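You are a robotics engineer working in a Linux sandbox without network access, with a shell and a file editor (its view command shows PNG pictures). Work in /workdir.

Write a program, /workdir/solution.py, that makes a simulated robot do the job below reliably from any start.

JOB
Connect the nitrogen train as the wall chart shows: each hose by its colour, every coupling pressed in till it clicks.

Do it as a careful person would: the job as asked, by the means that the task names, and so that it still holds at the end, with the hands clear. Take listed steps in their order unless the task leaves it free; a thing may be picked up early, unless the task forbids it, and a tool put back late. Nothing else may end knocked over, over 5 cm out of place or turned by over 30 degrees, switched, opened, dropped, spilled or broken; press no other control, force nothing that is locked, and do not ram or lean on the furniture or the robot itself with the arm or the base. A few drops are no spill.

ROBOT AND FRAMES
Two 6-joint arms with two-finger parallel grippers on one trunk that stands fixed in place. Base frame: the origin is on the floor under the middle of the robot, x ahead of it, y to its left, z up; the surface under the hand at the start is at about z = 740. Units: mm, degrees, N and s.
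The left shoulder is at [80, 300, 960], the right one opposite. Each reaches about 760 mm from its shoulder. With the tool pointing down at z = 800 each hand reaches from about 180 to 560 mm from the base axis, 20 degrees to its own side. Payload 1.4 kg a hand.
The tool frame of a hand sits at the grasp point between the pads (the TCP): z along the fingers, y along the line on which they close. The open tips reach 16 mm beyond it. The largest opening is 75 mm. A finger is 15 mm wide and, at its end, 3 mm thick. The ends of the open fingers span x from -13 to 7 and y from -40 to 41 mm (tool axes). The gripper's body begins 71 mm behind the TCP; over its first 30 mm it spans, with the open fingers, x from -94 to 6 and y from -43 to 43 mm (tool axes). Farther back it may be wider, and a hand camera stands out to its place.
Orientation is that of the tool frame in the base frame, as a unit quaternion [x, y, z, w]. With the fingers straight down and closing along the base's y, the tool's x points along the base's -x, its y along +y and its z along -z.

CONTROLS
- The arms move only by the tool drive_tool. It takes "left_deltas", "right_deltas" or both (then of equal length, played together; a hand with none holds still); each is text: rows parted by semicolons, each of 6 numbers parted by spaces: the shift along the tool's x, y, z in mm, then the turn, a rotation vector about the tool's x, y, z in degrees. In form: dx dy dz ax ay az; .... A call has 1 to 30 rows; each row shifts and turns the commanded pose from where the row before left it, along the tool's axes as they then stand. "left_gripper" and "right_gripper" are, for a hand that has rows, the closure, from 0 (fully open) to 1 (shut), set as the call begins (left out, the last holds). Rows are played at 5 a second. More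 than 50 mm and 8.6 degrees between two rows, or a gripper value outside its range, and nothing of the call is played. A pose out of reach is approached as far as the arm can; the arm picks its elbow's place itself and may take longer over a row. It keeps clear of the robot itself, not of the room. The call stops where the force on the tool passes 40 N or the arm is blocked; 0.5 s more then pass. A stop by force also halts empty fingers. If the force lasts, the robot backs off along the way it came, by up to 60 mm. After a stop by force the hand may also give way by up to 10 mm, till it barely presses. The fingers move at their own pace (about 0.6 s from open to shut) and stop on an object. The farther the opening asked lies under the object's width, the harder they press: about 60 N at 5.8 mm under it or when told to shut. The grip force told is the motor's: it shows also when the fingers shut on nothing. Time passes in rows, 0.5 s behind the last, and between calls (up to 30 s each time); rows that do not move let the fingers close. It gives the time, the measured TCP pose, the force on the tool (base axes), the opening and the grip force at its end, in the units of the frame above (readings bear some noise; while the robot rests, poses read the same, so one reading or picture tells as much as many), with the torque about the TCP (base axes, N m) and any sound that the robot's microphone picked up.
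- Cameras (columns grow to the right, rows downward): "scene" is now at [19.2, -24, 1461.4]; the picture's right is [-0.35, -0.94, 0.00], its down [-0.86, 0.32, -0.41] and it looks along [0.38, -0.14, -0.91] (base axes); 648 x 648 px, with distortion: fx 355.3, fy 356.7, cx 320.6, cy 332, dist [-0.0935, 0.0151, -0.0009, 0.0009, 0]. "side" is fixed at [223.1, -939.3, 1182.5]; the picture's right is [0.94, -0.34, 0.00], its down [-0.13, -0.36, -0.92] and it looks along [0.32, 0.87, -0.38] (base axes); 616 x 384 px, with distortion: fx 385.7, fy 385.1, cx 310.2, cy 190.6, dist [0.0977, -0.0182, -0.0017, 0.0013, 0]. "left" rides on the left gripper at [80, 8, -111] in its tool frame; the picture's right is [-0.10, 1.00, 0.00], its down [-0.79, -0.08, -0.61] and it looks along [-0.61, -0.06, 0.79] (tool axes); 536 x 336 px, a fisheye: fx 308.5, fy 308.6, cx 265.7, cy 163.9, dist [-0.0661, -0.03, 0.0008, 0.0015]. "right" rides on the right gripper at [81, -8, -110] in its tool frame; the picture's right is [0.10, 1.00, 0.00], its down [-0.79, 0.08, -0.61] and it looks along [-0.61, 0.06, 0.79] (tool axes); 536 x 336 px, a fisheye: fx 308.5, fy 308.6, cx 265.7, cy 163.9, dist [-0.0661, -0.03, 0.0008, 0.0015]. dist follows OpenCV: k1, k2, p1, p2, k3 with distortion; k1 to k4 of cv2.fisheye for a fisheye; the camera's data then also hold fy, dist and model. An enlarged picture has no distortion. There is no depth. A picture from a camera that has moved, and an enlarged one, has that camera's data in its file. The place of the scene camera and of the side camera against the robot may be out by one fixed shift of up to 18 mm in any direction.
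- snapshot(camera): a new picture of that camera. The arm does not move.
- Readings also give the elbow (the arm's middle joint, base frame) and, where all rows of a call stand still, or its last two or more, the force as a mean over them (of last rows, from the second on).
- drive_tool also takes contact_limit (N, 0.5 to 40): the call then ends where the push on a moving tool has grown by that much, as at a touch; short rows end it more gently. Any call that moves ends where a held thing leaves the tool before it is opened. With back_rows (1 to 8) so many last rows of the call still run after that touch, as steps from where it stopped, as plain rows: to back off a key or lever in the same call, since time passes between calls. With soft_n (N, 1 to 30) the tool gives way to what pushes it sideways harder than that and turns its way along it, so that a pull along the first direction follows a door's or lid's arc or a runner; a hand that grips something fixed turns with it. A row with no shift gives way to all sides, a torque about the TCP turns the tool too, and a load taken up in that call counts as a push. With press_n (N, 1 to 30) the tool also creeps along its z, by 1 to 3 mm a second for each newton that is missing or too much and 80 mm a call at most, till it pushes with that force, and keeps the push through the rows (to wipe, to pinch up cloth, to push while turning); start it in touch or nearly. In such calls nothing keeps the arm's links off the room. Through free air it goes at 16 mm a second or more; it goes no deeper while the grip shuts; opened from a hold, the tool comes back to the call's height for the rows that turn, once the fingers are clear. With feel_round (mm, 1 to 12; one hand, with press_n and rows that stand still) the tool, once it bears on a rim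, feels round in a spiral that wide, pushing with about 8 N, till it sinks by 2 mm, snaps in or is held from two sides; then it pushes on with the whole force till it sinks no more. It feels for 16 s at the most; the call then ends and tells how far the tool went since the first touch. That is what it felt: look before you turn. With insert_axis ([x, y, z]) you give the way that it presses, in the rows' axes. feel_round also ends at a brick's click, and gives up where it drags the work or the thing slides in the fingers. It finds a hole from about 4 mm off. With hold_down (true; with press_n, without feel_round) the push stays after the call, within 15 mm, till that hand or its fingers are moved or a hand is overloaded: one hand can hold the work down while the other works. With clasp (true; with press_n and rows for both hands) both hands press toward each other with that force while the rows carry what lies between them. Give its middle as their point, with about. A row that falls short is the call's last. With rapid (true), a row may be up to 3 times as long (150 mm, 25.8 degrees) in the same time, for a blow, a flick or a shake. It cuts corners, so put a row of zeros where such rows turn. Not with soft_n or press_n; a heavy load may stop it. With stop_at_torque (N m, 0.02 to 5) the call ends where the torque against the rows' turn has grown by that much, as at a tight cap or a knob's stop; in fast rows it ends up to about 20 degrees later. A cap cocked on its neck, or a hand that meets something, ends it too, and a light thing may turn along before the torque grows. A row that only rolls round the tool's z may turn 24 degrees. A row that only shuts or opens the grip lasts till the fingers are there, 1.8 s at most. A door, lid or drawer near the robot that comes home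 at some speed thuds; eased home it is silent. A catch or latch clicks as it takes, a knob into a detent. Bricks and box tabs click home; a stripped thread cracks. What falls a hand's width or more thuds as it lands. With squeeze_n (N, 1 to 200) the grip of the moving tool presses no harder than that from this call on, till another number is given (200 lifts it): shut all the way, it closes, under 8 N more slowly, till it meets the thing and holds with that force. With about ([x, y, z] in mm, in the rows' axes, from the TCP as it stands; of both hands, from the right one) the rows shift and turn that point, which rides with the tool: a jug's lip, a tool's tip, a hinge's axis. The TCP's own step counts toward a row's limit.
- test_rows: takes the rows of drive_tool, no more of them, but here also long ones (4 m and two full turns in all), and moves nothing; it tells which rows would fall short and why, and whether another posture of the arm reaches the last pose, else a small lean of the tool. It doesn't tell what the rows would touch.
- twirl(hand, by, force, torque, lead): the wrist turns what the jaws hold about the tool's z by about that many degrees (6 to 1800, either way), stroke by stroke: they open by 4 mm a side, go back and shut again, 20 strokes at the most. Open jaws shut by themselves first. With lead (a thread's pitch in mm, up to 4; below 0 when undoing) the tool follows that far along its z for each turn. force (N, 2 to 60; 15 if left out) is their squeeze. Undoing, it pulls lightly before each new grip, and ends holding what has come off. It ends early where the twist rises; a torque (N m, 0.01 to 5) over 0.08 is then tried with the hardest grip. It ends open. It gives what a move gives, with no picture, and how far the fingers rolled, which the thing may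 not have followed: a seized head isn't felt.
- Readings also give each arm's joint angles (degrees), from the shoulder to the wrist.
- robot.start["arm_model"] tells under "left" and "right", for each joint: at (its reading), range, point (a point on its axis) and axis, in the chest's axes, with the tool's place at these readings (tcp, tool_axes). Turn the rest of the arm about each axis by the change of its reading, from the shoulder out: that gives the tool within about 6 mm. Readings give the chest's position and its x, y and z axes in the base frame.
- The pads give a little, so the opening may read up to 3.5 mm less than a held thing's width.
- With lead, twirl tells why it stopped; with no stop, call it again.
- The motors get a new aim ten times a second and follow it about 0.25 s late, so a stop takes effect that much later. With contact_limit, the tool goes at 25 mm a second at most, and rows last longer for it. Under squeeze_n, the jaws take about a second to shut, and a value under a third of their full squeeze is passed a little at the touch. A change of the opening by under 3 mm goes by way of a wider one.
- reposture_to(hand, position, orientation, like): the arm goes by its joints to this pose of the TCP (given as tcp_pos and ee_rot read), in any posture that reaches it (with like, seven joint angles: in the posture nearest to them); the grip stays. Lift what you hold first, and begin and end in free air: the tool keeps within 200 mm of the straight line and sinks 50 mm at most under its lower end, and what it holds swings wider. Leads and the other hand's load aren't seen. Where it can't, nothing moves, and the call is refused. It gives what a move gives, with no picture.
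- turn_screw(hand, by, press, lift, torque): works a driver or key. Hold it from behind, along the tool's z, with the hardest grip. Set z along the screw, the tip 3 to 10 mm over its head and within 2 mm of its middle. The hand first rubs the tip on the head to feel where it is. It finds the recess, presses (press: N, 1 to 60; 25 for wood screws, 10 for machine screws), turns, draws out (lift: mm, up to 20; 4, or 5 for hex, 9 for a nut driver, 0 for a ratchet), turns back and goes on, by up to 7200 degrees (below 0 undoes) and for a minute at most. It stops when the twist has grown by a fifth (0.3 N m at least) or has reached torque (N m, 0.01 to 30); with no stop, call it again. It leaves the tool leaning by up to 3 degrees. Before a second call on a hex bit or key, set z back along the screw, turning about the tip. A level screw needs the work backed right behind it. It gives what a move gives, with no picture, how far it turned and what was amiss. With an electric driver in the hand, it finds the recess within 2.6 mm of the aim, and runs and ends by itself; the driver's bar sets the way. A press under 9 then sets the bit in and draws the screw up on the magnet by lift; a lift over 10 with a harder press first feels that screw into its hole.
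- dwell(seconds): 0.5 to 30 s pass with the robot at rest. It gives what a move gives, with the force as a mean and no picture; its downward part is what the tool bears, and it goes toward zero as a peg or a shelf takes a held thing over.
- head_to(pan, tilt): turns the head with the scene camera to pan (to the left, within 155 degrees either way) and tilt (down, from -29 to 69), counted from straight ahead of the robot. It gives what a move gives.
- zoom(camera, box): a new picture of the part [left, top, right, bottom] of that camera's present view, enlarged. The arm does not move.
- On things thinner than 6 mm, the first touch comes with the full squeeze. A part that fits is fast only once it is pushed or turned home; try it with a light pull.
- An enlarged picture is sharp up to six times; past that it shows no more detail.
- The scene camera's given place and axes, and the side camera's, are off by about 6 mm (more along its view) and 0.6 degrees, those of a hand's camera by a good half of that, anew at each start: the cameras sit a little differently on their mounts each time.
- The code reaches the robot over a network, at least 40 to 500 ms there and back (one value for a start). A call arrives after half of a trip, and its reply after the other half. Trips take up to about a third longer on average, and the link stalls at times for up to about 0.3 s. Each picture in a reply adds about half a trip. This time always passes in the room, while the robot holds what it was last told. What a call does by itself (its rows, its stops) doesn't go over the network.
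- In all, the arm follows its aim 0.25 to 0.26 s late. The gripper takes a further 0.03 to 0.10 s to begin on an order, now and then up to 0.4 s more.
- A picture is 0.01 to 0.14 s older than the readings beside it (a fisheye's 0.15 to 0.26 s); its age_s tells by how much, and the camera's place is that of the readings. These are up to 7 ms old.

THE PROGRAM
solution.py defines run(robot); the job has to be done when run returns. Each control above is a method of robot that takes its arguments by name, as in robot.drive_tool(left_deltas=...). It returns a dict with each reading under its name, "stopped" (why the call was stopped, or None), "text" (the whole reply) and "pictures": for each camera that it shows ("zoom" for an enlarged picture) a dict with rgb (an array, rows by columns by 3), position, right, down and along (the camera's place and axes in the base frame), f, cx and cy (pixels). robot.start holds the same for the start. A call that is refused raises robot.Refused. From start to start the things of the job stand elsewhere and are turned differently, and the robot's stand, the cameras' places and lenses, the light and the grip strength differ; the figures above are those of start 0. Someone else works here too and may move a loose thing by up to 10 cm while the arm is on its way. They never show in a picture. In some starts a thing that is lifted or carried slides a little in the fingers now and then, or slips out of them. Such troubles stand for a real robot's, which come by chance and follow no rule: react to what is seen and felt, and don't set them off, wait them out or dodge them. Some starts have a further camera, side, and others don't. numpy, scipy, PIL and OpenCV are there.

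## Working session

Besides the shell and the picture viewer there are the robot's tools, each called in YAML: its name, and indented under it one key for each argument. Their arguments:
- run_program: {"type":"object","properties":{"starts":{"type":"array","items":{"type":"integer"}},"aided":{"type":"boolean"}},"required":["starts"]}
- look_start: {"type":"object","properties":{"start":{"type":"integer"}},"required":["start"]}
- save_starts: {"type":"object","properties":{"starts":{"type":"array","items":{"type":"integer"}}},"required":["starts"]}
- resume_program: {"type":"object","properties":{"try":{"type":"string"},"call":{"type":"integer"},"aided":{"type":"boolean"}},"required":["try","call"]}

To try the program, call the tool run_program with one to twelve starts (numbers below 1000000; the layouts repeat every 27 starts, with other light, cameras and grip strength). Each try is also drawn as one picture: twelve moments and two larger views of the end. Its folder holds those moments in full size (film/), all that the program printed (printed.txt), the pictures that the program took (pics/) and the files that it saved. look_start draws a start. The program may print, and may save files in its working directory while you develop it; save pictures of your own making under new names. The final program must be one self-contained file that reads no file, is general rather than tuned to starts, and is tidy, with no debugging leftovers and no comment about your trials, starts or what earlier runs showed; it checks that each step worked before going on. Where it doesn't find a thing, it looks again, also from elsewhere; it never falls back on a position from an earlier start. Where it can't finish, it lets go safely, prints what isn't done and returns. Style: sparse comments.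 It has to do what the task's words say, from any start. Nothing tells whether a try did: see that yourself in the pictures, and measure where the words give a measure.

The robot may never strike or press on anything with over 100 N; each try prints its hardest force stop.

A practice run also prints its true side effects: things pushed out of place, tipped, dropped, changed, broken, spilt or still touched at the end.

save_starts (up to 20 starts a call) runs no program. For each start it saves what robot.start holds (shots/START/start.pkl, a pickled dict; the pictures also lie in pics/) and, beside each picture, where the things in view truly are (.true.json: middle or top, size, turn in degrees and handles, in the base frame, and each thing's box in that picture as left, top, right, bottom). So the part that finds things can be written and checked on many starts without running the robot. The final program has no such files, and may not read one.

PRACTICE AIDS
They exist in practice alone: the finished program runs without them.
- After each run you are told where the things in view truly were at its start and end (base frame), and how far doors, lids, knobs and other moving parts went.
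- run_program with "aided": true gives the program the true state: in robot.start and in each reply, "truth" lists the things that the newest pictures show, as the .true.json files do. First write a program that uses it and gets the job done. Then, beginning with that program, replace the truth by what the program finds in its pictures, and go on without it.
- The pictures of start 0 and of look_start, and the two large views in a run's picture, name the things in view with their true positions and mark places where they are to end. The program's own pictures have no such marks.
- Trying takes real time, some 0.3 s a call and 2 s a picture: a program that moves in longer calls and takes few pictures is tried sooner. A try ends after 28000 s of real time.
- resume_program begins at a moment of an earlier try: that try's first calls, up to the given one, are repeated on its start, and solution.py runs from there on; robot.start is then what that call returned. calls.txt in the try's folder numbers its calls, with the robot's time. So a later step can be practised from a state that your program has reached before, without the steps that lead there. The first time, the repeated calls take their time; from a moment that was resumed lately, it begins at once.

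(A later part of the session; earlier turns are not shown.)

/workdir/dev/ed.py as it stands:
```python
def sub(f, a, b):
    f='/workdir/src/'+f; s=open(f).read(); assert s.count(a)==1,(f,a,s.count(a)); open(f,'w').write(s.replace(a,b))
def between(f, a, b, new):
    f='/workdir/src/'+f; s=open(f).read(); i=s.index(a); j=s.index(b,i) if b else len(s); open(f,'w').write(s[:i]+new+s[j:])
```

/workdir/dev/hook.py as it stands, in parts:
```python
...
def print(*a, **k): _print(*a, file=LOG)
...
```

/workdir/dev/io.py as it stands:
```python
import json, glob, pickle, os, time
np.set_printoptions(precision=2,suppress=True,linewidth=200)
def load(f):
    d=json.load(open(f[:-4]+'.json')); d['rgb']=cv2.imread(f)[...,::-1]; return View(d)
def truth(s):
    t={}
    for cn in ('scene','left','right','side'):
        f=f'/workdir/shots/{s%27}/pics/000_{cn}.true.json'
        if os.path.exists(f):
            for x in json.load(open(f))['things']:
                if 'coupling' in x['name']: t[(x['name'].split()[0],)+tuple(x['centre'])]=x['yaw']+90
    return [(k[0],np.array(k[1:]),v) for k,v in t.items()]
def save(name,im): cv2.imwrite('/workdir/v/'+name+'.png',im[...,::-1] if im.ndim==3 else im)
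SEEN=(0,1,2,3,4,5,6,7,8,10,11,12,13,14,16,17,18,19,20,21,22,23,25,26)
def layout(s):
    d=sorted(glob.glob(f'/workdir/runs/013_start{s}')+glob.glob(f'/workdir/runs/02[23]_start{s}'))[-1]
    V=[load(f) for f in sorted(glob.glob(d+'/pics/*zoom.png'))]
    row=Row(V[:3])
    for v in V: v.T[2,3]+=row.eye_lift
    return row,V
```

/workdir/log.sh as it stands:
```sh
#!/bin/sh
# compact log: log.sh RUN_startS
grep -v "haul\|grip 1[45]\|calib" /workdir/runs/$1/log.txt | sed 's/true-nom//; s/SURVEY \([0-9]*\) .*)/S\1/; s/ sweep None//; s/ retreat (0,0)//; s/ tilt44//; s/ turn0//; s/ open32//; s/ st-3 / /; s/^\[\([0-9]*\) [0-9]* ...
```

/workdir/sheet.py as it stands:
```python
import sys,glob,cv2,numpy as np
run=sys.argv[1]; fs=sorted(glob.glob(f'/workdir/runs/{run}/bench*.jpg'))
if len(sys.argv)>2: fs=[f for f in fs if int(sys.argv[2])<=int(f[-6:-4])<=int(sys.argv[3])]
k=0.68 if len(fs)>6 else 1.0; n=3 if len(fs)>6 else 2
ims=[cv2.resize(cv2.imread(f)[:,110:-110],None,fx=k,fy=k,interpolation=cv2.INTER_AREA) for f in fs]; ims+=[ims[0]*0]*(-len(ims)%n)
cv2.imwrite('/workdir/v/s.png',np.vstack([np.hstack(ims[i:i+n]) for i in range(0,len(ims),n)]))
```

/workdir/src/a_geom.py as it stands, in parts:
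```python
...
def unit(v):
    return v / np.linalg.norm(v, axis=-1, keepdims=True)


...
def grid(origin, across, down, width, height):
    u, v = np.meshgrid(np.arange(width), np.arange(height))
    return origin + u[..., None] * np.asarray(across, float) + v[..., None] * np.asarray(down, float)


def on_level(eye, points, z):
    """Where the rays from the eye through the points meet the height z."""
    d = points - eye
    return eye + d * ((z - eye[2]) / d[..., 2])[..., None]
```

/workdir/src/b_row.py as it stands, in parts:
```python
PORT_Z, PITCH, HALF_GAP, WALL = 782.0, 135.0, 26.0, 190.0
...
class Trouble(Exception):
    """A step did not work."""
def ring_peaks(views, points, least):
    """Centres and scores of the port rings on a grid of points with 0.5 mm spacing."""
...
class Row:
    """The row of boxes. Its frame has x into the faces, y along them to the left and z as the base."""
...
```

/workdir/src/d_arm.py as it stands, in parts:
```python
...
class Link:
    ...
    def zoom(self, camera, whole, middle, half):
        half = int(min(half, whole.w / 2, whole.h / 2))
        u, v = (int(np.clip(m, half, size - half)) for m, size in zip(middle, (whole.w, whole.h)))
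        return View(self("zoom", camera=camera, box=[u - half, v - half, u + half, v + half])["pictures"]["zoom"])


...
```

run_program:
  starts: [35,39,40,44,45,47,49,50]
  aided: true

```text
start 35: the program ran to its end; ended at 25 s after 28 calls; force stops 0; side effects: none; picture: runs/028_start35/film.png
truly, at the start (base frame, mm): blue hose middle [304.0, 76.0, 744.0]; blue coupling middle [402.0, 114.0, 747.0], turned -76.0 degrees; blue coupling middle [366.0, 129.0, 748.0], turned -39.0 degrees; red hose middle [265.0, 263.0, 743.0]; red coupling middle [368.0, 242.0, 747.0], turned -116.0 degrees; red coupling middle [346.0, 197.0, 747.0], turned -116.0 degrees; yellow hose middle [237.0, -177.0, 743.0]; yellow coupling middle [341.0, -193.0, 747.0], turned -112.0 degrees; yellow coupling middle [324.0, -225.0, 747.0], turned -103.0 degrees; green hose middle [354.0, -87.0, 744.0]; green coupling middle [402.0, 15.0, 748.0], turned -38.0 degrees; green coupling middle [442.0, -36.0, 747.0], turned -42.0 degrees; black hose middle [333.0, -307.0, 743.0]; black coupling middle [437.0, -318.0, 747.0], turned -110.0 degrees; black coupling middle [420.0, -365.0, 747.0], turned -109.0 degrees
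truly, at the end (base frame, mm): blue hose middle [304.0, 76.0, 744.0]; blue coupling middle [402.0, 114.0, 747.0], turned -76.0 degrees; blue coupling middle [366.0, 129.0, 748.0], turned -39.0 degrees; red hose middle [265.0, 263.0, 743.0]; red coupling middle [368.0, 242.0, 747.0], turned -116.0 degrees; red coupling middle [346.0, 197.0, 747.0], turned -116.0 degrees; yellow hose middle [237.0, -177.0, 743.0]; yellow coupling middle [341.0, -193.0, 747.0], turned -112.0 degrees; yellow coupling middle [324.0, -225.0, 747.0], turned -103.0 degrees; green hose middle [354.0, -87.0, 744.0]; green coupling middle [402.0, 15.0, 748.0], turned -38.0 degrees; green coupling middle [442.0, -36.0, 747.0], turned -42.0 degrees; black hose middle [333.0, -307.0, 743.0]; black coupling middle [437.0, -318.0, 747.0], turned -110.0 degrees; black coupling middle [420.0, -365.0, 747.0], turned -109.0 degrees; funnel middle [-60.0, 790.0, 962.0], turned -160.0 degrees
clicked 0 setbacks {} steps 0 real 54

start 39: the program ran to its end; ended at 519 s after 339 calls; force stops 0; side effects: none; picture: runs/028_start39/film.png
truly, at the start (base frame, mm): blue hose middle [272.0, 204.0, 743.0]; blue coupling middle [372.0, 233.0, 747.0], turned -88.0 degrees; blue coupling middle [374.0, 183.0, 747.0], turned -88.0 degrees; red hose middle [307.0, 325.0, 743.0]; red coupling middle [410.0, 343.0, 747.0], turned -94.0 degrees; red coupling middle [407.0, 293.0, 747.0], turned -94.0 degrees; yellow hose middle [322.0, -207.0, 752.0]; yellow coupling middle [400.0, -133.0, 747.0], turned -59.0 degrees; yellow coupling middle [426.0, -176.0, 747.0], turned -59.0 degrees; green hose middle [231.0, 1.0, 743.0]; green coupling middle [334.0, 20.0, 747.0], turned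 -93.0 degrees; green coupling middle [331.0, -30.0, 747.0], turned -93.0 degrees; black hose middle [276.0, -214.0, 743.0]; black coupling middle [380.0, -233.0, 747.0], turned -114.0 degrees; black coupling middle [359.0, -278.0, 747.0], turned -114.0 degrees
truly, at the end (base frame, mm): blue hose middle [358.0, 258.0, 765.0]; blue coupling middle [448.0, 363.0, 782.0], turned -88.0 degrees; blue coupling middle [448.0, 202.0, 782.0], turned -90.0 degrees; red hose middle [357.0, 211.0, 766.0]; red coupling middle [448.0, 311.0, 782.0], turned -89.0 degrees; red coupling middle [448.0, 94.0, 782.0], turned -92.0 degrees; yellow hose middle [354.0, -69.0, 769.0]; yellow coupling middle [448.0, 41.0, 781.0], turned -88.0 degrees; yellow coupling middle [448.0, -176.0, 782.0], turned -91.0 degrees; green hose middle [352.0, -135.0, 763.0]; green coupling middle [448.0, -42.0, 782.0], turned -88.0 degrees; green coupling middle [448.0, -228.0, 781.0], turned -92.0 degrees; black hose middle [360.0, -215.0, 775.0]; black coupling middle [448.0, -94.0, 782.0], turned -88.0 degrees; black coupling middle [448.0, -337.0, 782.0], turned -91.0 degrees
clicked 10 setbacks {'green': 1} steps 11 real 1113

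start 40: the program ran to its end; ended at 1066 s after 684 calls; force stops 0; side effects: none; picture: runs/028_start40/film.png
truly, at the start (base frame, mm): blue hose middle [365.0, 68.0, 743.0]; blue coupling middle [458.0, 117.0, 747.0], turned -76.0 degrees; blue coupling middle [470.0, 69.0, 747.0], turned -76.0 degrees; red hose middle [339.0, 187.0, 743.0]; red coupling middle [431.0, 237.0, 747.0], turned -75.0 degrees; red coupling middle [444.0, 189.0, 747.0], turned -75.0 degrees; yellow hose middle [282.0, -162.0, 745.0]; yellow coupling middle [378.0, -129.0, 748.0], turned -85.0 degrees; yellow coupling middle [389.0, -172.0, 747.0], turned -82.0 degrees; green hose middle [323.0, -83.0, 743.0]; green coupling middle [400.0, -11.0, 747.0], turned -61.0 degrees; green coupling middle [424.0, -55.0, 747.0], turned -60.0 degrees; black hose middle [367.0, -257.0, 743.0]; black coupling middle [473.0, -241.0, 747.0], turned -95.0 degrees; black coupling middle [465.0, -290.0, 747.0], turned -93.0 degrees
truly, at the end (base frame, mm): blue hose middle [400.0, 234.0, 765.0]; blue coupling middle [498.0, 313.0, 782.0], turned -89.0 degrees; blue coupling middle [498.0, 153.0, 782.0], turned -91.0 degrees; red hose middle [406.0, 154.0, 768.0]; red coupling middle [498.0, 261.0, 782.0], turned -89.0 degrees; red coupling middle [498.0, 44.0, 781.0], turned -92.0 degrees; yellow hose middle [418.0, -131.0, 766.0]; yellow coupling middle [498.0, -9.0, 782.0], turned -87.0 degrees; yellow coupling middle [498.0, -226.0, 782.0], turned -90.0 degrees; green hose middle [403.0, -167.0, 772.0]; green coupling middle [498.0, -92.0, 782.0], turned -89.0 degrees; green coupling middle [497.0, -278.0, 782.0], turned -92.0 degrees; black hose middle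 [419.0, -258.0, 765.0]; black coupling middle [497.0, -144.0, 782.0], turned -89.0 degrees; black coupling middle [498.0, -387.0, 782.0], turned -92.0 degrees
clicked 10 setbacks {'yellow': 0.5, 'green': 7.5} steps 25 real 2738

start 44: the program ran to its end; ended at 1031 s after 739 calls; force stops 0; side effects: none; picture: runs/028_start44/film.png
truly, at the start (base frame, mm): blue hose middle [331.0, 63.0, 743.0]; blue coupling middle [433.0, 86.0, 747.0], turned -91.0 degrees; blue coupling middle [432.0, 36.0, 747.0], turned -91.0 degrees; red hose middle [348.0, 283.0, 743.0]; red coupling middle [451.0, 304.0, 747.0], turned -92.0 degrees; red coupling middle [449.0, 254.0, 747.0], turned -92.0 degrees; yellow hose middle [338.0, -154.0, 746.0]; yellow coupling middle [435.0, -144.0, 748.0], turned -97.0 degrees; yellow coupling middle [441.0, -170.0, 747.0], turned -87.0 degrees; green hose middle [297.0, -128.0, 745.0]; green coupling middle [356.0, -37.0, 747.0], turned -44.0 degrees; green coupling middle [368.0, -67.0, 747.0], turned -34.0 degrees; black hose middle [242.0, -373.0, 743.0]; black coupling middle [322.0, -305.0, 747.0], turned -63.0 degrees; black coupling middle [344.0, -349.0, 747.0], turned -63.0 degrees
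truly, at the end (base frame, mm): blue hose middle [400.0, 232.0, 764.0]; blue coupling middle [498.0, 313.0, 782.0], turned -88.0 degrees; blue coupling middle [498.0, 153.0, 782.0], turned -92.0 degrees; red hose middle [406.0, 153.0, 769.0]; red coupling middle [498.0, 261.0, 782.0], turned -89.0 degrees; red coupling middle [498.0, 44.0, 781.0], turned -92.0 degrees; yellow hose middle [406.0, -117.0, 769.0]; yellow coupling middle [498.0, -9.0, 782.0], turned -88.0 degrees; yellow coupling middle [498.0, -226.0, 781.0], turned -92.0 degrees; green hose middle [402.0, -185.0, 767.0]; green coupling middle [498.0, -92.0, 782.0], turned -88.0 degrees; green coupling middle [498.0, -278.0, 782.0], turned -91.0 degrees; black hose middle [418.0, -269.0, 770.0]; black coupling middle [498.0, -144.0, 782.0], turned -90.0 degrees; black coupling middle [498.0, -387.0, 782.0], turned -92.0 degrees
clicked 10 setbacks {'yellow': 0.5, 'blue': 1, 'red': 0.5, 'green': 4.0} steps 18 real 2635

start 45: the program ran to its end; ended at 643 s after 451 calls; force stops 0; side effects: none; picture: runs/028_start45/film.png
truly, at the start (base frame, mm): blue hose middle [250.0, 140.0, 745.0]; blue coupling middle [335.0, 209.0, 747.0], turned -61.0 degrees; blue coupling middle [345.0, 164.0, 748.0], turned -60.0 degrees; red hose middle [330.0, 274.0, 743.0]; red coupling middle [432.0, 273.0, 747.0], turned -96.0 degrees; red coupling middle [426.0, 223.0, 747.0], turned -96.0 degrees; yellow hose middle [299.0, -159.0, 745.0]; yellow coupling middle [390.0, -99.0, 747.0], turned -67.0 degrees; yellow coupling middle [394.0, -138.0, 748.0], turned -63.0 degrees; green hose middle [263.0, 39.0, 746.0]; green coupling middle [353.0, 75.0, 747.0], turned -84.0 degrees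; green coupling middle [373.0, 32.0, 747.0], turned -83.0 degrees; black hose middle [315.0, -257.0, 746.0]; black coupling middle [398.0, -204.0, 747.0], turned -72.0 degrees; black coupling middle [425.0, -244.0, 747.0], turned -73.0 degrees
truly, at the end (base frame, mm): blue hose middle [350.0, 284.0, 764.0]; blue coupling middle [448.0, 363.0, 782.0], turned -90.0 degrees; blue coupling middle [447.0, 203.0, 781.0], turned -91.0 degrees; red hose middle [355.0, 210.0, 769.0]; red coupling middle [448.0, 311.0, 782.0], turned -89.0 degrees; red coupling middle [448.0, 94.0, 782.0], turned -93.0 degrees; yellow hose middle [358.0, -67.0, 763.0]; yellow coupling middle [448.0, 41.0, 782.0], turned -89.0 degrees; yellow coupling middle [448.0, -176.0, 781.0], turned -92.0 degrees; green hose middle [354.0, -137.0, 762.0]; green coupling middle [448.0, -42.0, 782.0], turned -89.0 degrees; green coupling middle [448.0, -228.0, 782.0], turned -91.0 degrees; black hose middle [362.0, -217.0, 767.0]; black coupling middle [448.0, -94.0, 782.0], turned -87.0 degrees; black coupling middle [448.0, -337.0, 782.0], turned -92.0 degrees
clicked 10 setbacks {'yellow': 0.5, 'blue': 1.0, 'black': 1.0} steps 18 real 1413

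start 47: the program ran to its end; ended at 825 s after 530 calls; force stops 1, the hardest at 40 N; side effects: none; picture: runs/028_start47/film.png
truly, at the start (base frame, mm): blue hose middle [397.0, 27.0, 743.0]; blue coupling middle [501.0, 29.0, 747.0], turned -103.0 degrees; blue coupling middle [491.0, -20.0, 747.0], turned -103.0 degrees; red hose middle [419.0, 177.0, 743.0]; red coupling middle [493.0, 252.0, 747.0], turned -59.0 degrees; red coupling middle [519.0, 209.0, 747.0], turned -59.0 degrees; yellow hose middle [362.0, -237.0, 745.0]; yellow coupling middle [456.0, -254.0, 747.0], turned -116.0 degrees; yellow coupling middle [455.0, -296.0, 747.0], turned -112.0 degrees; green hose middle [418.0, -162.0, 746.0]; green coupling middle [496.0, -90.0, 747.0], turned -59.0 degrees; green coupling middle [512.0, -126.0, 748.0], turned -56.0 degrees; black hose middle [326.0, -416.0, 743.0]; black coupling middle [420.0, -369.0, 747.0], turned -77.0 degrees; black coupling middle [431.0, -418.0, 747.0], turned -77.0 degrees
truly, at the end (base frame, mm): blue hose middle [450.0, 182.0, 764.0]; blue coupling middle [548.0, 263.0, 782.0], turned -88.0 degrees; blue coupling middle [548.0, 103.0, 782.0], turned -92.0 degrees; red hose middle [456.0, 103.0, 768.0]; red coupling middle [548.0, 211.0, 782.0], turned -89.0 degrees; red coupling middle [548.0, -6.0, 781.0], turned -92.0 degrees; yellow hose middle [455.0, -158.0, 769.0]; yellow coupling middle [548.0, -59.0, 782.0], turned -88.0 degrees; yellow coupling middle [547.0, -276.0, 782.0], turned -92.0 degrees; green hose middle [453.0, -236.0, 770.0]; green coupling middle [548.0, -328.0, 782.0], turned 89.0 degrees; green coupling middle [548.0, -142.0, 781.0], turned 91.0 degrees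; black hose middle [461.0, -317.0, 771.0]; black coupling middle [548.0, -194.0, 782.0], turned -87.0 degrees; black coupling middle [548.0, -437.0, 782.0], turned -91.0 degrees
clicked 10 setbacks {'green': 4.5, 'yellow': 0.5, 'red': 0.5} steps 21 real 1949

start 49: the program ran to its end; ended at 649 s after 438 calls; force stops 1, the hardest at 40 N; side effects: none; picture: runs/028_start49/film.png
truly, at the start (base frame, mm): blue hose middle [324.0, 136.0, 743.0]; blue coupling middle [416.0, 187.0, 747.0], turned -75.0 degrees; blue coupling middle [429.0, 138.0, 747.0], turned -75.0 degrees; red hose middle [367.0, 234.0, 743.0]; red coupling middle [450.0, 288.0, 747.0], turned -60.0 degrees; red coupling middle [475.0, 245.0, 747.0], turned -60.0 degrees; yellow hose middle [350.0, -126.0, 747.0]; yellow coupling middle [452.0, -114.0, 747.0], turned -97.0 degrees; yellow coupling middle [450.0, -166.0, 747.0], turned -99.0 degrees; green hose middle [376.0, -30.0, 745.0]; green coupling middle [482.0, -4.0, 747.0], turned -87.0 degrees; green coupling middle [473.0, -50.0, 748.0], turned -87.0 degrees; black hose middle [321.0, -204.0, 745.0]; black coupling middle [430.0, -220.0, 748.0], turned -112.0 degrees; black coupling middle [393.0, -288.0, 747.0], turned -125.0 degrees
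truly, at the end (base frame, mm): blue hose middle [407.0, 261.0, 765.0]; blue coupling middle [498.0, 363.0, 782.0], turned -88.0 degrees; blue coupling middle [498.0, 202.0, 782.0], turned -90.0 degrees; red hose middle [407.0, 215.0, 767.0]; red coupling middle [498.0, 311.0, 782.0], turned -89.0 degrees; red coupling middle [498.0, 95.0, 782.0], turned -93.0 degrees; yellow hose middle [407.0, -66.0, 763.0]; yellow coupling middle [498.0, 41.0, 782.0], turned -89.0 degrees; yellow coupling middle [498.0, -176.0, 782.0], turned -91.0 degrees; green hose middle [402.0, -136.0, 767.0]; green coupling middle [498.0, -42.0, 782.0], turned -88.0 degrees; green coupling middle [498.0, -228.0, 782.0], turned -91.0 degrees; black hose middle [412.0, -217.0, 766.0]; black coupling middle [498.0, -94.0, 781.0], turned -88.0 degrees; black coupling middle [498.0, -337.0, 782.0], turned -91.0 degrees
clicked 10 setbacks {'black': 0.5, 'green': 0.5, 'blue': 1.5} steps 15 real 1476

start 50: the program ran to its end; ended at 458 s after 324 calls; force stops 0; side effects: none; picture: runs/028_start50/film.png
truly, at the start (base frame, mm): blue hose middle [320.0, 57.0, 743.0]; blue coupling middle [411.0, 110.0, 747.0], turned -74.0 degrees; blue coupling middle [425.0, 62.0, 747.0], turned -73.0 degrees; red hose middle [331.0, 237.0, 743.0]; red coupling middle [431.0, 268.0, 747.0], turned -86.0 degrees; red coupling middle [434.0, 219.0, 747.0], turned -86.0 degrees; yellow hose middle [315.0, -140.0, 745.0]; yellow coupling middle [420.0, -155.0, 747.0], turned -111.0 degrees; yellow coupling middle [397.0, -205.0, 747.0], turned -114.0 degrees; green hose middle [306.0, -110.0, 745.0]; green coupling middle [392.0, -58.0, 747.0], turned -75.0 degrees; green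 coupling middle [417.0, -109.0, 748.0], turned -77.0 degrees; black hose middle [259.0, -323.0, 743.0]; black coupling middle [350.0, -272.0, 747.0], turned -75.0 degrees; black coupling middle [364.0, -320.0, 747.0], turned -75.0 degrees
truly, at the end (base frame, mm): blue hose middle [350.0, 234.0, 765.0]; blue coupling middle [448.0, 313.0, 782.0], turned -90.0 degrees; blue coupling middle [448.0, 153.0, 782.0], turned -92.0 degrees; red hose middle [356.0, 154.0, 769.0]; red coupling middle [448.0, 261.0, 782.0], turned -89.0 degrees; red coupling middle [448.0, 44.0, 781.0], turned -92.0 degrees; yellow hose middle [356.0, -126.0, 765.0]; yellow coupling middle [448.0, -9.0, 782.0], turned -87.0 degrees; yellow coupling middle [448.0, -226.0, 782.0], turned -91.0 degrees; green hose middle [357.0, -169.0, 765.0]; green coupling middle [448.0, -91.0, 782.0], turned -90.0 degrees; green coupling middle [447.0, -278.0, 781.0], turned -92.0 degrees; black hose middle [361.0, -266.0, 771.0]; black coupling middle [448.0, -144.0, 782.0], turned -87.0 degrees; black coupling middle [448.0, -387.0, 782.0], turned -92.0 degrees; funnel middle [-60.0, 790.0, 962.0], turned -160.0 degrees
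clicked 10 setbacks {'green': 0.5} steps 11 real 942
```

```bash
cd /workdir; cat runs/028_start35/log.txt; ls runs/028_start35/pics | grep png | tr '\n' ' '; for s in 40 47; do echo == $s; ./log.sh 028_start$s 130 | grep -v "SNAP" | sed 's/\(S[0-9]*\) .*/\1/'; done
```

```text
the chart's entries and the ports do not tally; looking again
the chart's entries and the ports do not tally; looking again
the chart's entries and the ports do not tally; looking again
the chart's entries and the ports do not tally; looking again
the ports and the chart could not be read
Not done: no hose is connected.
[28 22s] clicked 0 setbacks {} steps 0 real 54
000_left.png 000_right.png 000_scene.png 000_side.png 007_scene.png 008_zoom.png 009_zoom.png 010_zoom.png 011_zoom.png 013_scene.png 014_zoom.png 015_zoom.png 016_zoom.png 017_zoom.png 019_scene.png 020_zoom.png 021_zoom.png 022_zoom.png 023_zoom.png 025_scene.png 026_zoom.png 027_zoom.png 028_zoom.png 029_zoom.png == 40
63 S1
63 PLUG left blue(57,-171,14) cost-2 0 False route 4
89 S2
89 PLUG left blue(88,-126,-54) open25 cost5 2 True route 4
115 S3
115 PLUG left red(84,-51,16) cost-5 1 False route 4
137 S4
137 PLUG left red(52,-100,-18) cost-4 3 True route 6
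165 S5
165 PLUG right black(52,-576,-2) cost-6 9 False route 4
188 S6
188 PLUG right black(66,-561,36) cost-5 6 True route 4
212 S7
214 PLUG right yellow(127,-459,8) st-6 cost4 sweep (0,0) retreat (-26,0) 7 False route 6
244 S8
244 LAY right yellow(39,-450,8) st-26 open22 cost10 sweep (0,0) route 4
258    grip 7.6 miss [2.9 0.4 2.3]  [-1.3  0.3 -0.6] yaw 1 pitch 0
267 S9
267 PLUG right yellow(40,-460,12) st-6 turn18 open36 cost13 sweep (0,0) 4 True route 6
304 S10
304 PLUG right green(94,-345,30) cost16 sweep (-0,-16) retreat (-0,-16) 8 False route 6
321    settle 5 [7.6 2.7 7.6] load [ 0.7  1.5  0.7  3.1 -2.6  0.5]
the fingers did not get down beside the green coupling; trying again
328 S11
328 PLUG right green(103,-327,40) st-6 cost20 sweep (-0,-16) retreat (-0,-16) 8 False route 6
349    settle 5 [4.8 0.9 4.5] load [ 0.9  0.7  0.9  3.3 -3.9  0.9]
the fingers did not get down beside the green coupling; trying again
356 S12
356 PLUG right green(97,-330,38) st1 cost19 sweep (0,0) retreat (-4,0) 8 False route 6
377    settle 5 [ 1.4 -1.2  2.5] load [ 1.   0.7 -0.2  2.  -4.2  1. ]
404 S13
407 LAY right green(39,-414,30) st-100 open22 cost36 route 4
410    seen 0.47 [-2.3  6.   9.5]
414 S14
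414 LAY right green(39,-414,30) st-100 open22 cost36 route 4
424    grip 3.0 miss [-1.6  0.1  1. ]  [ 5.4 20.1  3.5] yaw 0 pitch 17
434 S15
437 LAY right green(51,-421,26) st-100 open22 cost36 route 4
440    seen 0.68 [  9.9  -1.5 -12. ]
444 S16
444 LAY right green(51,-421,26) st-100 open22 cost36 route 4
454    grip 2.7 miss [-1.2  0.2  1.7]  [-2.3 -2.   0.3] yaw -36 pitch 14
463 S17
463 PRESS
469    pressed 21N:10.3 []
475 S18
476 LAY right green(40,-431,4) st-100 open22 cost36 route 4
479    seen 0.51 [2.6 0.8 6.5]
487    grip 2.3 miss [ 0.2 -0.   1.8]  [-1.6  3.6  1. ] yaw -26 pitch 7
496 S19
496 LAY right green(65,-422,32) st-26 open22 cost30 sweep (-28,16) retreat (-28,16) route 4
499    seen 0.50 [2.3 2.7 7. ]
512    settle 5 [4.6 1.8 4.6] load [-1.1  1.1  0.   3.3  1.6 -0.6]
513    grip 0.4 miss [4.6 1.8 4.6]  [18.7 -5.5 -2.5] yaw 173 pitch -1
the fingers missed the green coupling; trying again
520 S20
520 LAY right green(60,-420,34) st-26 tilt15 open22 cost35 sweep (-21,12) retreat (-21,12) route 4
523    seen 0.85 [ 0.6  2.6 -7. ]
535    settle 5 [0.2 2.1 5. ] load [-0.1  1.3  0.3 -1.2  0.3 -0.1]
536    grip 0.0 miss [0.2 2.1 5. ]  [ 7.6  8.6 -1.7] yaw 8 pitch 5
the fingers missed the green coupling; trying again
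543 S21
543 LAY right green(62,-421,32) st-100 open22 cost36 route 4
546    seen 0.72 [ 9.4 -2.9  5. ]
550 S22
550 LAY right green(62,-420,36) st-100 open22 cost36 route 4
560    grip 0.0 miss [0.2 0.5 1.7]  [ 0.1 -0.2  5. ] yaw -14 pitch 12
the fingers missed the green coupling; trying again
567 S23
567 PLUG right green(71,-419,36) st1 cost3 sweep (0,-0) 5 True route 4
570    seen 0.51 [ 3.6  9.2 -2.5]
574 S24
574 PLUG right green(71,-419,36) st1 cost3 sweep (0,-0) 5 True route 4
590    grip 0.0 miss [1.1 0.5 1.7]  [ 1.2 23.2  6.1] yaw 6 pitch 4
the fingers missed the green coupling; trying again
596 S25
596 PLUG right green(84,-397,46) st1 cost-0 5 True route 4
599    seen 0.99 [6.8 3.8 1.5]
614    probe 5 -0.6,0.6 -> -2.6,2.3 3N:5.9 12N:7.0 0N:4.8 pull 1.3  [-4.6  1.9  5.5] yaw -0 pitch 2 
622    probe 5 0.7,-1.1 -> -0.6,1.1 3N:6.1 12N:6.9 0N:5.0 pull 1.0  [-3.  -0.5  4.9] yaw 1 pitch -4 
630    probe 5 0.4,-3.2 -> -1.3,-1.2 3N:5.8 12N:7.1 0N:4.7 pull 0.9  [-3.4 -0.1  5.1] yaw 0 pitch -2 
638    probe 5 3.1,-1.5 -> 3.7,1.3 3N:5.9 12N:7.2 0N:5.1 pull 0.6  [-3.8 -0.3  5.3] yaw 1 pitch -4 
646    probe 5 0.9,2.0 -> 0.5,5.4 3N:6.0 12N:7.3 0N:5.2 pull 1.2  [-3.2 -0.7  5.3] yaw 1 pitch -4 
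654    probe 5 1.9,-5.0 -> 1.6,-3.9 3N:5.9 12N:7.2 0N:5.0 pull 1.0  [-4.2 -0.6  4.4] yaw 1 pitch -4 
662    probe 5 -3.7,-3.4 -> -4.0,-1.5 3N:5.6 12N:6.8 0N:4.8 pull 1.4  [-2.9 -0.1  4.9] yaw 0 pitch -2 
670    probe 5 1.7,-2.4 -> 2.6,0.2 3N:5.7 12N:6.9 0N:3.6 pull 1.1  [-3.2 -0.8  4.7] yaw 1 pitch -4 
684 SURVEY 26  1:12.0 3:11.5 4:12.0 7:12.5 5:11.5 8:11.0 0:12.0 2:12.0 6:12.0 9:12.0 
Done: every coupling has clicked into the port that the chart names.
684 clicked 10 setbacks {'yellow': 0.5, 'green': 7.5} steps 25 real 2738
== 47
47 S1
47 LAY right green(53,-365,36) cost-3 route 4
63 S2
63 LAY right yellow(109,-531,-20) cost-6 route 4
80 S3
80 PLUG left blue(63,-207,-10) cost-1 0 False route 4
105 S4
105 PLUG left blue(112,-153,-54) cost-2 2 True route 4
131 S5
131 LAY left red(40,-28,28) cost-4 route 4
145 S6
145 PLUG left red(60,18,26) st-6 cost40 sweep (-24,0) retreat (-48,0) 1 False route 4
182 S7
182 PLUG left red(43,-93,-14) cost-3 3 True route 6
205    probe 3 1.4,0.3 -> 4.6,0.8 3N:5.7 12N:7.4 0N:3.8 pull 1.1  [-3.3  0.5  1.3] yaw -0 pitch -1 
213    probe 3 -0.4,0.1 -> 1.4,2.7 3N:5.6 12N:7.3 0N:5.3 pull 1.6  [-2.   3.4 -0.4] yaw 1 pitch -6 
228 S8
228 PLUG right yellow(113,-434,8) open25 cost2 7 False route 6
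255 S9
255 PLUG right yellow(68,-467,-2) st1 cost-3 4 True route 6
278    probe 4 0.1,1.4 -> -0.7,3.4 3N:4.5 12N:5.5 0N:2.9 pull 0.6  [-2.9  1.1  0.4] yaw 0 pitch -1 
292 S10
292 PLUG right black(140,-655,14) cost-8 9 False route 4
295    seen 0.92 [ 1.7 -3.5 -1.5]
315 S11
315 PLUG right black(86,-570,36) cost-7 6 True route 4
339 S12
340 LAY right green(66,-316,36) st-70 open22 cost38 sweep (16,0) route 4
343    seen 0.93 [ 5.  -2.4 -2.5]
356    settle 5 [3.3 2.  3.5] load [ 0.3  1.1  0.3  4.4 -1.3  0.2]
357    grip 4.6 miss [3.3 2.  3.5]  [-5.3 -0.4 -2.4] yaw 176 pitch 0
the hose is caught; trying again
367 S13
368 LAY right green(64,-317,29) st-100 open22 cost45 sweep (-8,0) retreat (-15,0) route 4
376   ! None stopped in row 1 (right hand): the force on the tool passed its limit at 40 N (the readings are from after the stop);
the right arm: stopped in row 1 (right hand): the force on the tool passed its limit at 40 N (the readings are from after the stop
383 S14
383 LAY right green(65,-319,26) st-45 turn-20 open22 cost46 route 4
393    grip 5.1 miss [0.7 0.5 1.8]  [ 3.6 -1.2  0.8] yaw 180 pitch 2
403 S15
406 LAY right green(70,-326,-4) st-135 tilt15 open22 cost54 route 4
409    seen 0.53 [-2.8  4.3 -5. ]
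413 S16
413 LAY right green(70,-326,-4) st-135 tilt15 open22 cost54 route 4
423    grip 5.0 miss [-0.4 -1.   1. ]  [-10.8  15.4  -5. ] yaw -167 pitch 2
432 S17
432 LAY right green(94,-333,4) cost-2 route 4
435    seen 0.46 [ 2.7  3.3 -5. ]
439 S18
439 LAY right green(94,-333,4) cost-2 route 4
448    settle 5 [1.3 1.4 2.8] load [0.3 0.4 0.6 3.3 0.4 0. ]
459 S19
459 LAY right green(58,-313,22) st-26 open22 cost10 retreat (-26,0) route 4
465    grip 4.7 miss [-0.6  0.5  0.4]  [ 2.1 -1.2 -2. ] yaw 179 pitch -1
475 S20
475 PLUG right green(65,-337,-6) cost-2 8 False route 4
501 S21
501 PLUG right green(107,-431,56) cost0 sweep (0,-0) 5 True route 6
530 SURVEY 22  1:12.0 3:11.5 4:11.5 7:11.0 5:11.0 8:11.5 0:11.0 2:11.5 6:12.0 9:12.0 
Done: every coupling has clicked into the port that the chart names.
530 clicked 10 setbacks {'green': 4.5, 'yellow': 0.5, 'red': 0.5} steps 21 real 1949
```

```bash
cd /workdir && cat > dev/t23.py <<'EOF'
import glob
for f in sorted(glob.glob('/workdir/src/*.py'))+['/workdir/dev/io.py']: exec(open(f).read())
F=sorted(glob.glob('/workdir/runs/028_start35/pics/*zoom.png')); V=[load(f) for f in F]
print(len(V))
ims=[cv2.resize(v.rgb,(500,500)) for v in V[:4]]
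try:
    row=Row(V[:3]); print(row.y)
except Trouble as e: print(e)
save('a',np.hstack(ims))
EOF
python3 dev/t23.py
```

```text
16
[  26.  -26. -109. -161. -244. -296. -405.]
```

View /workdir/v/a.png

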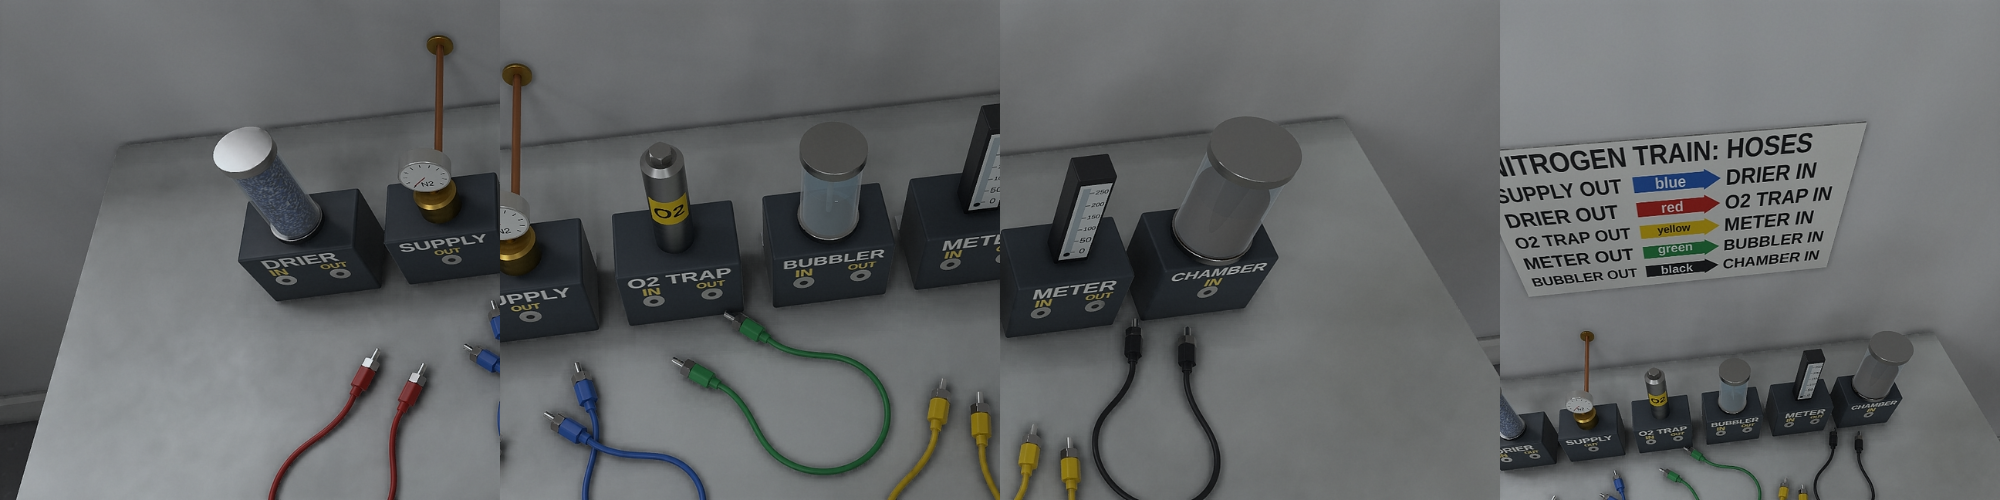

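```bash
cd /workdir && head -8 runs/028_start40/log.txt | cut -c1-150; cat > dev/t23.py <<'EOF'
import glob
for f in sorted(glob.glob('/workdir/src/*.py'))+['/workdir/dev/io.py']: exec(open(f).read())
F=sorted(glob.glob('/workdir/runs/028_start35/pics/*zoom.png')); V=[load(f) for f in F]
for k in (0,4):
    views=V[k:k+3]; eye=views[0].T[:3,3]
    plane = grid(np.array([510.0, 600, 960]), [0, -0.5, 0], [0, 0, -0.5], 2600, 700)
    spots, scores = ring_peaks(views, plane, 0.6)
    print(np.c_[on_level(eye,spots,PORT_Z)[:,:2],scores][np.argsort(-scores)].T)
    best = on_level(eye, spots[np.argsort(-scores)[:7]], PORT_Z)
    slope, x0 = np.polyfit(best[:, 1], best[:, 0], 1); print(slope,x0)
    plane = grid(np.array([x0 + 600 * slope, 600, PORT_Z + 30]), unit(np.array([slope, 1, 0])) * -0.5,[0, 0, -0.5], 2600, 120)
    spots, scores = ring_peaks(views, plane, 0.6); print(np.c_[spots,scores].T)
EOF
python3 dev/t23.py
```

```text
[26 32s] calib left True 8 [4, 5, 4, 8, 5, 3, 1, 3] [ 0.4 -0.3  0.6  1.8  1.9  2.  -6.1  0.4 -2.9 -2.8 -0.6 -4.4 -2.6  0.2  0.9 -0.3 -0.2 -0.2]
[43 59s] calib right False 8 [] [0. 0. 0. 0. 0. 0. 0. 0. 0. 0. 0. 0. 0. 0. 0. 0. 0. 0.]
[59 82s] calib right True 16 [3, 4, 5, 7, 4, 3, 2, 4, 2, 5, 5, 7, 6, 3, 3, 5] [ -0.6   1.3   0.4   0.   -0.3  -2.8 -12.1   1.1   5.1  -2.6   3.1  -4.1
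[63 88s] SURVEY 1 red(84,-51,16) red(71,-100,14) yel(137,-416,6) yel(127,-459,8) gre(116,-300,30) gre(92,-344,30) blu(57,-171,14) blu(45,-220,14) bla(
[63 88s] PLUG left blue(57,-171,14) st-3 tilt44 turn0 open32 cost-2 sweep None retreat (0,0) 0 False route 4
[71 104s]    grip 15.2 miss [-0.6 -0.9 -0.9] true-nom [-1.7  0.4  0.6] yaw -1 pitch -1
[75 111s]    haul [0.7 0.8 0.9 0.7] true-nom [-0.7 -1.8 -0.2] yaw -1 pitch -1
[83 125s]    probe 0 0.0,0.0 -> -0.2,0.7 3N:3.2 12N:9.0 21N:12.8 pull 0.7 true-nom [-0.9 -0.3  0.2] yaw -1 pitch -1 SNAP
[[ 460.65  459.59  441.08  439.97  440.38  440.58  441.77  439.95  439.19  439.75  439.57  441.08]
 [  48.66  322.22 -290.7   -18.2  -102.13 -154.55 -402.25   34.16  305.1   143.4   253.15 -238.84]
 [   0.74    0.72    0.7     0.69    0.68    0.68    0.68    0.68    0.67    0.67    0.67    0.66]]
0.029483170852283053 448.80313527597826
[[ 437.09  440.24  441.76  444.21  445.76  448.26  449.84]
 [-397.41 -290.33 -238.83 -155.68 -103.18  -18.42   35.1 ]
 [ 789.99  783.98  780.97  776.27  773.2   768.41  765.39]
 [   0.93    0.93    0.94    0.95    0.94    0.95    0.94]]
[[ 458.87  458.07  439.54  439.02  438.88  439.37  439.95  438.84  438.91  438.73  439.57  438.52]
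 [  48.27  321.54 -290.73 -102.21  -18.63 -154.77 -401.83  143.12   33.59  252.69 -238.62  304.63]
 [   0.74    0.72    0.69    0.67    0.67    0.66    0.66    0.66    0.66    0.66    0.66    0.65]]
0.029739435182003685 447.356417350849
[[ 435.54  438.72  440.25  442.72  444.28  446.8   448.39]
 [-397.27 -290.36 -238.87 -155.84 -103.33  -18.71   34.77]
 [ 790.14  784.02  781.07  776.37  773.22  768.52  765.49]
 [   0.92    0.93    0.93    0.95    0.94    0.95    0.94]]
```

```bash
cd /workdir && python3 - <<'EOF'
exec(open('/workdir/dev/ed.py').read())
between('b_row.py','        plane = grid(np.array([510.0','        plane = grid(np.array([x0','''        planes = (grid(np.array([x, 600, 900.0]), [0, -0.5, 0], [0, 0, -0.5], 2600, 500) for x in (450, 510, 570))
        spots, scores = (np.concatenate(part) for part in zip(*(ring_peaks(views, plane, 0.6) for plane in planes)))
        if len(spots) < 4:
            raise Trouble("the ports are not in view")
        x, y, _ = on_level(eye, spots, PORT_Z).T
        lines = ([slope, x[i] - slope * y[i]] for i in range(len(x)) for slope in np.arange(-0.2, 0.2, 0.005))
        near = max((np.abs(np.polyval(line, y) - x) < 3 for line in lines), key=lambda near: np.sum(scores[near] - 0.55))
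        slope, x0 = np.polyfit(y[near], x[near], 1)
''')
EOF
cat > dev/t23.py <<'EOF'
import glob
for f in sorted(glob.glob('/workdir/src/*.py'))+['/workdir/dev/io.py']: exec(open(f).read())
out=[]
for d in sorted(glob.glob('/workdir/runs/0[12]*_start*')):
    if d.split('/')[-1][:3] not in ('013','022','023','025') and int(d.split('/')[-1][:3])<27: continue
    F=sorted(glob.glob(d+'/pics/*zoom.png'),key=lambda f:int(os.path.basename(f).split('_')[0])); V=[load(f) for f in F[:4]]
    t=time.time()
    try:
        row=Row(V[:3]); out.append('%s:%d'%(d[-2:],len(row.y)))
    except Trouble as e: out.append('%s:%s'%(d[-2:],e))
print(' '.join(out),time.time()-t)
EOF
python3 dev/t23.py; python3 sheet.py 028_start40 7 26
```

```text
t0:10 t1:10 11:10 16:10 19:10 t2:10 20:10 21:10 t4:10 t5:10 t6:the ports do not form a regular row t8:10 10:10 12:10 13:10 14:10 t3:10 t6:10 t7:10 17:10 18:10 22:10 23:10 25:10 26:10 t0:10 t1:10 t3:10 t6:10 29:10 31:10 33:10 34:10 35:10 39:10 40:10 44:10 45:10 47:10 49:10 50:10 1.3999879360198975
```

View /workdir/v/s.png

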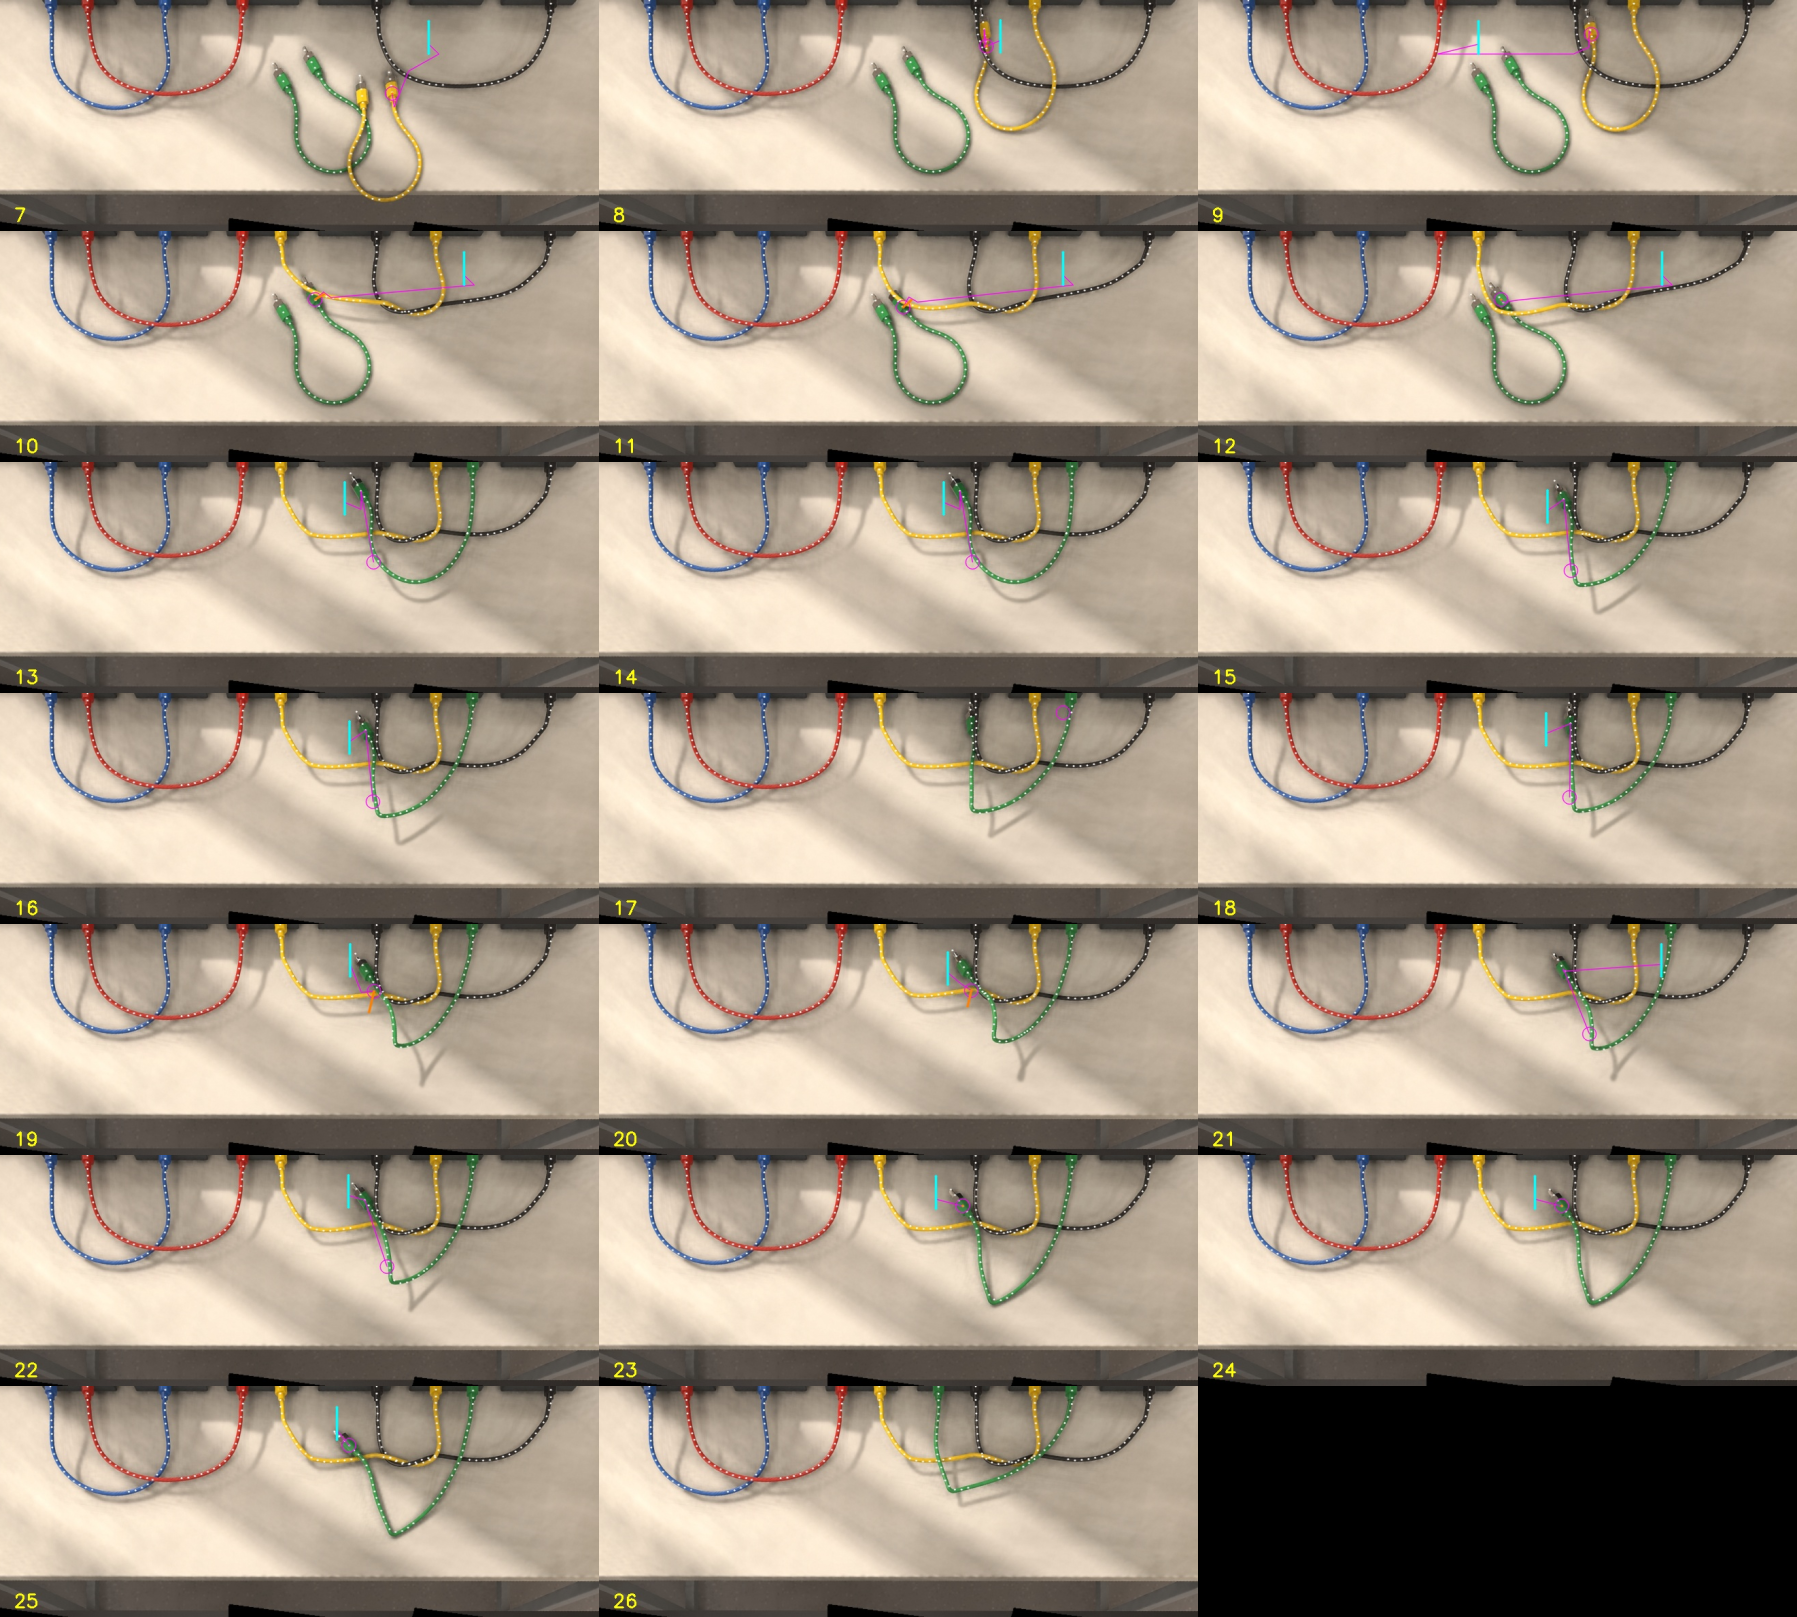

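```bash
cd /workdir && ls runs/028_start40/film | tr '\n' ' '; python3 - <<'EOF'
import cv2,glob,numpy as np,os
F=sorted(glob.glob('runs/028_start40/pics/*_right.png'),key=lambda f:int(os.path.basename(f).split('_')[0]))
ims=[cv2.imread(f)[::-1,::-1] for f in (F[-12],F[-7],F[-3],F[-1])]
Z=sorted(glob.glob('runs/028_start40/pics/*_zoom.png'),key=lambda f:int(os.path.basename(f).split('_')[0]))
z=cv2.resize(cv2.imread(Z[-2]),(672,672))
cv2.imwrite('v/a.png',np.hstack([np.vstack([np.hstack(ims[:2]),np.hstack(ims[2:])]),z]))
EOF
```

```text
00_0s.png 01_32s.png 02_82s.png 03_125s.png 04_174s.png 05_242s.png 06_376s.png 07_522s.png 08_647s.png 09_758s.png 10_938s.png 11_1066s.png 
```

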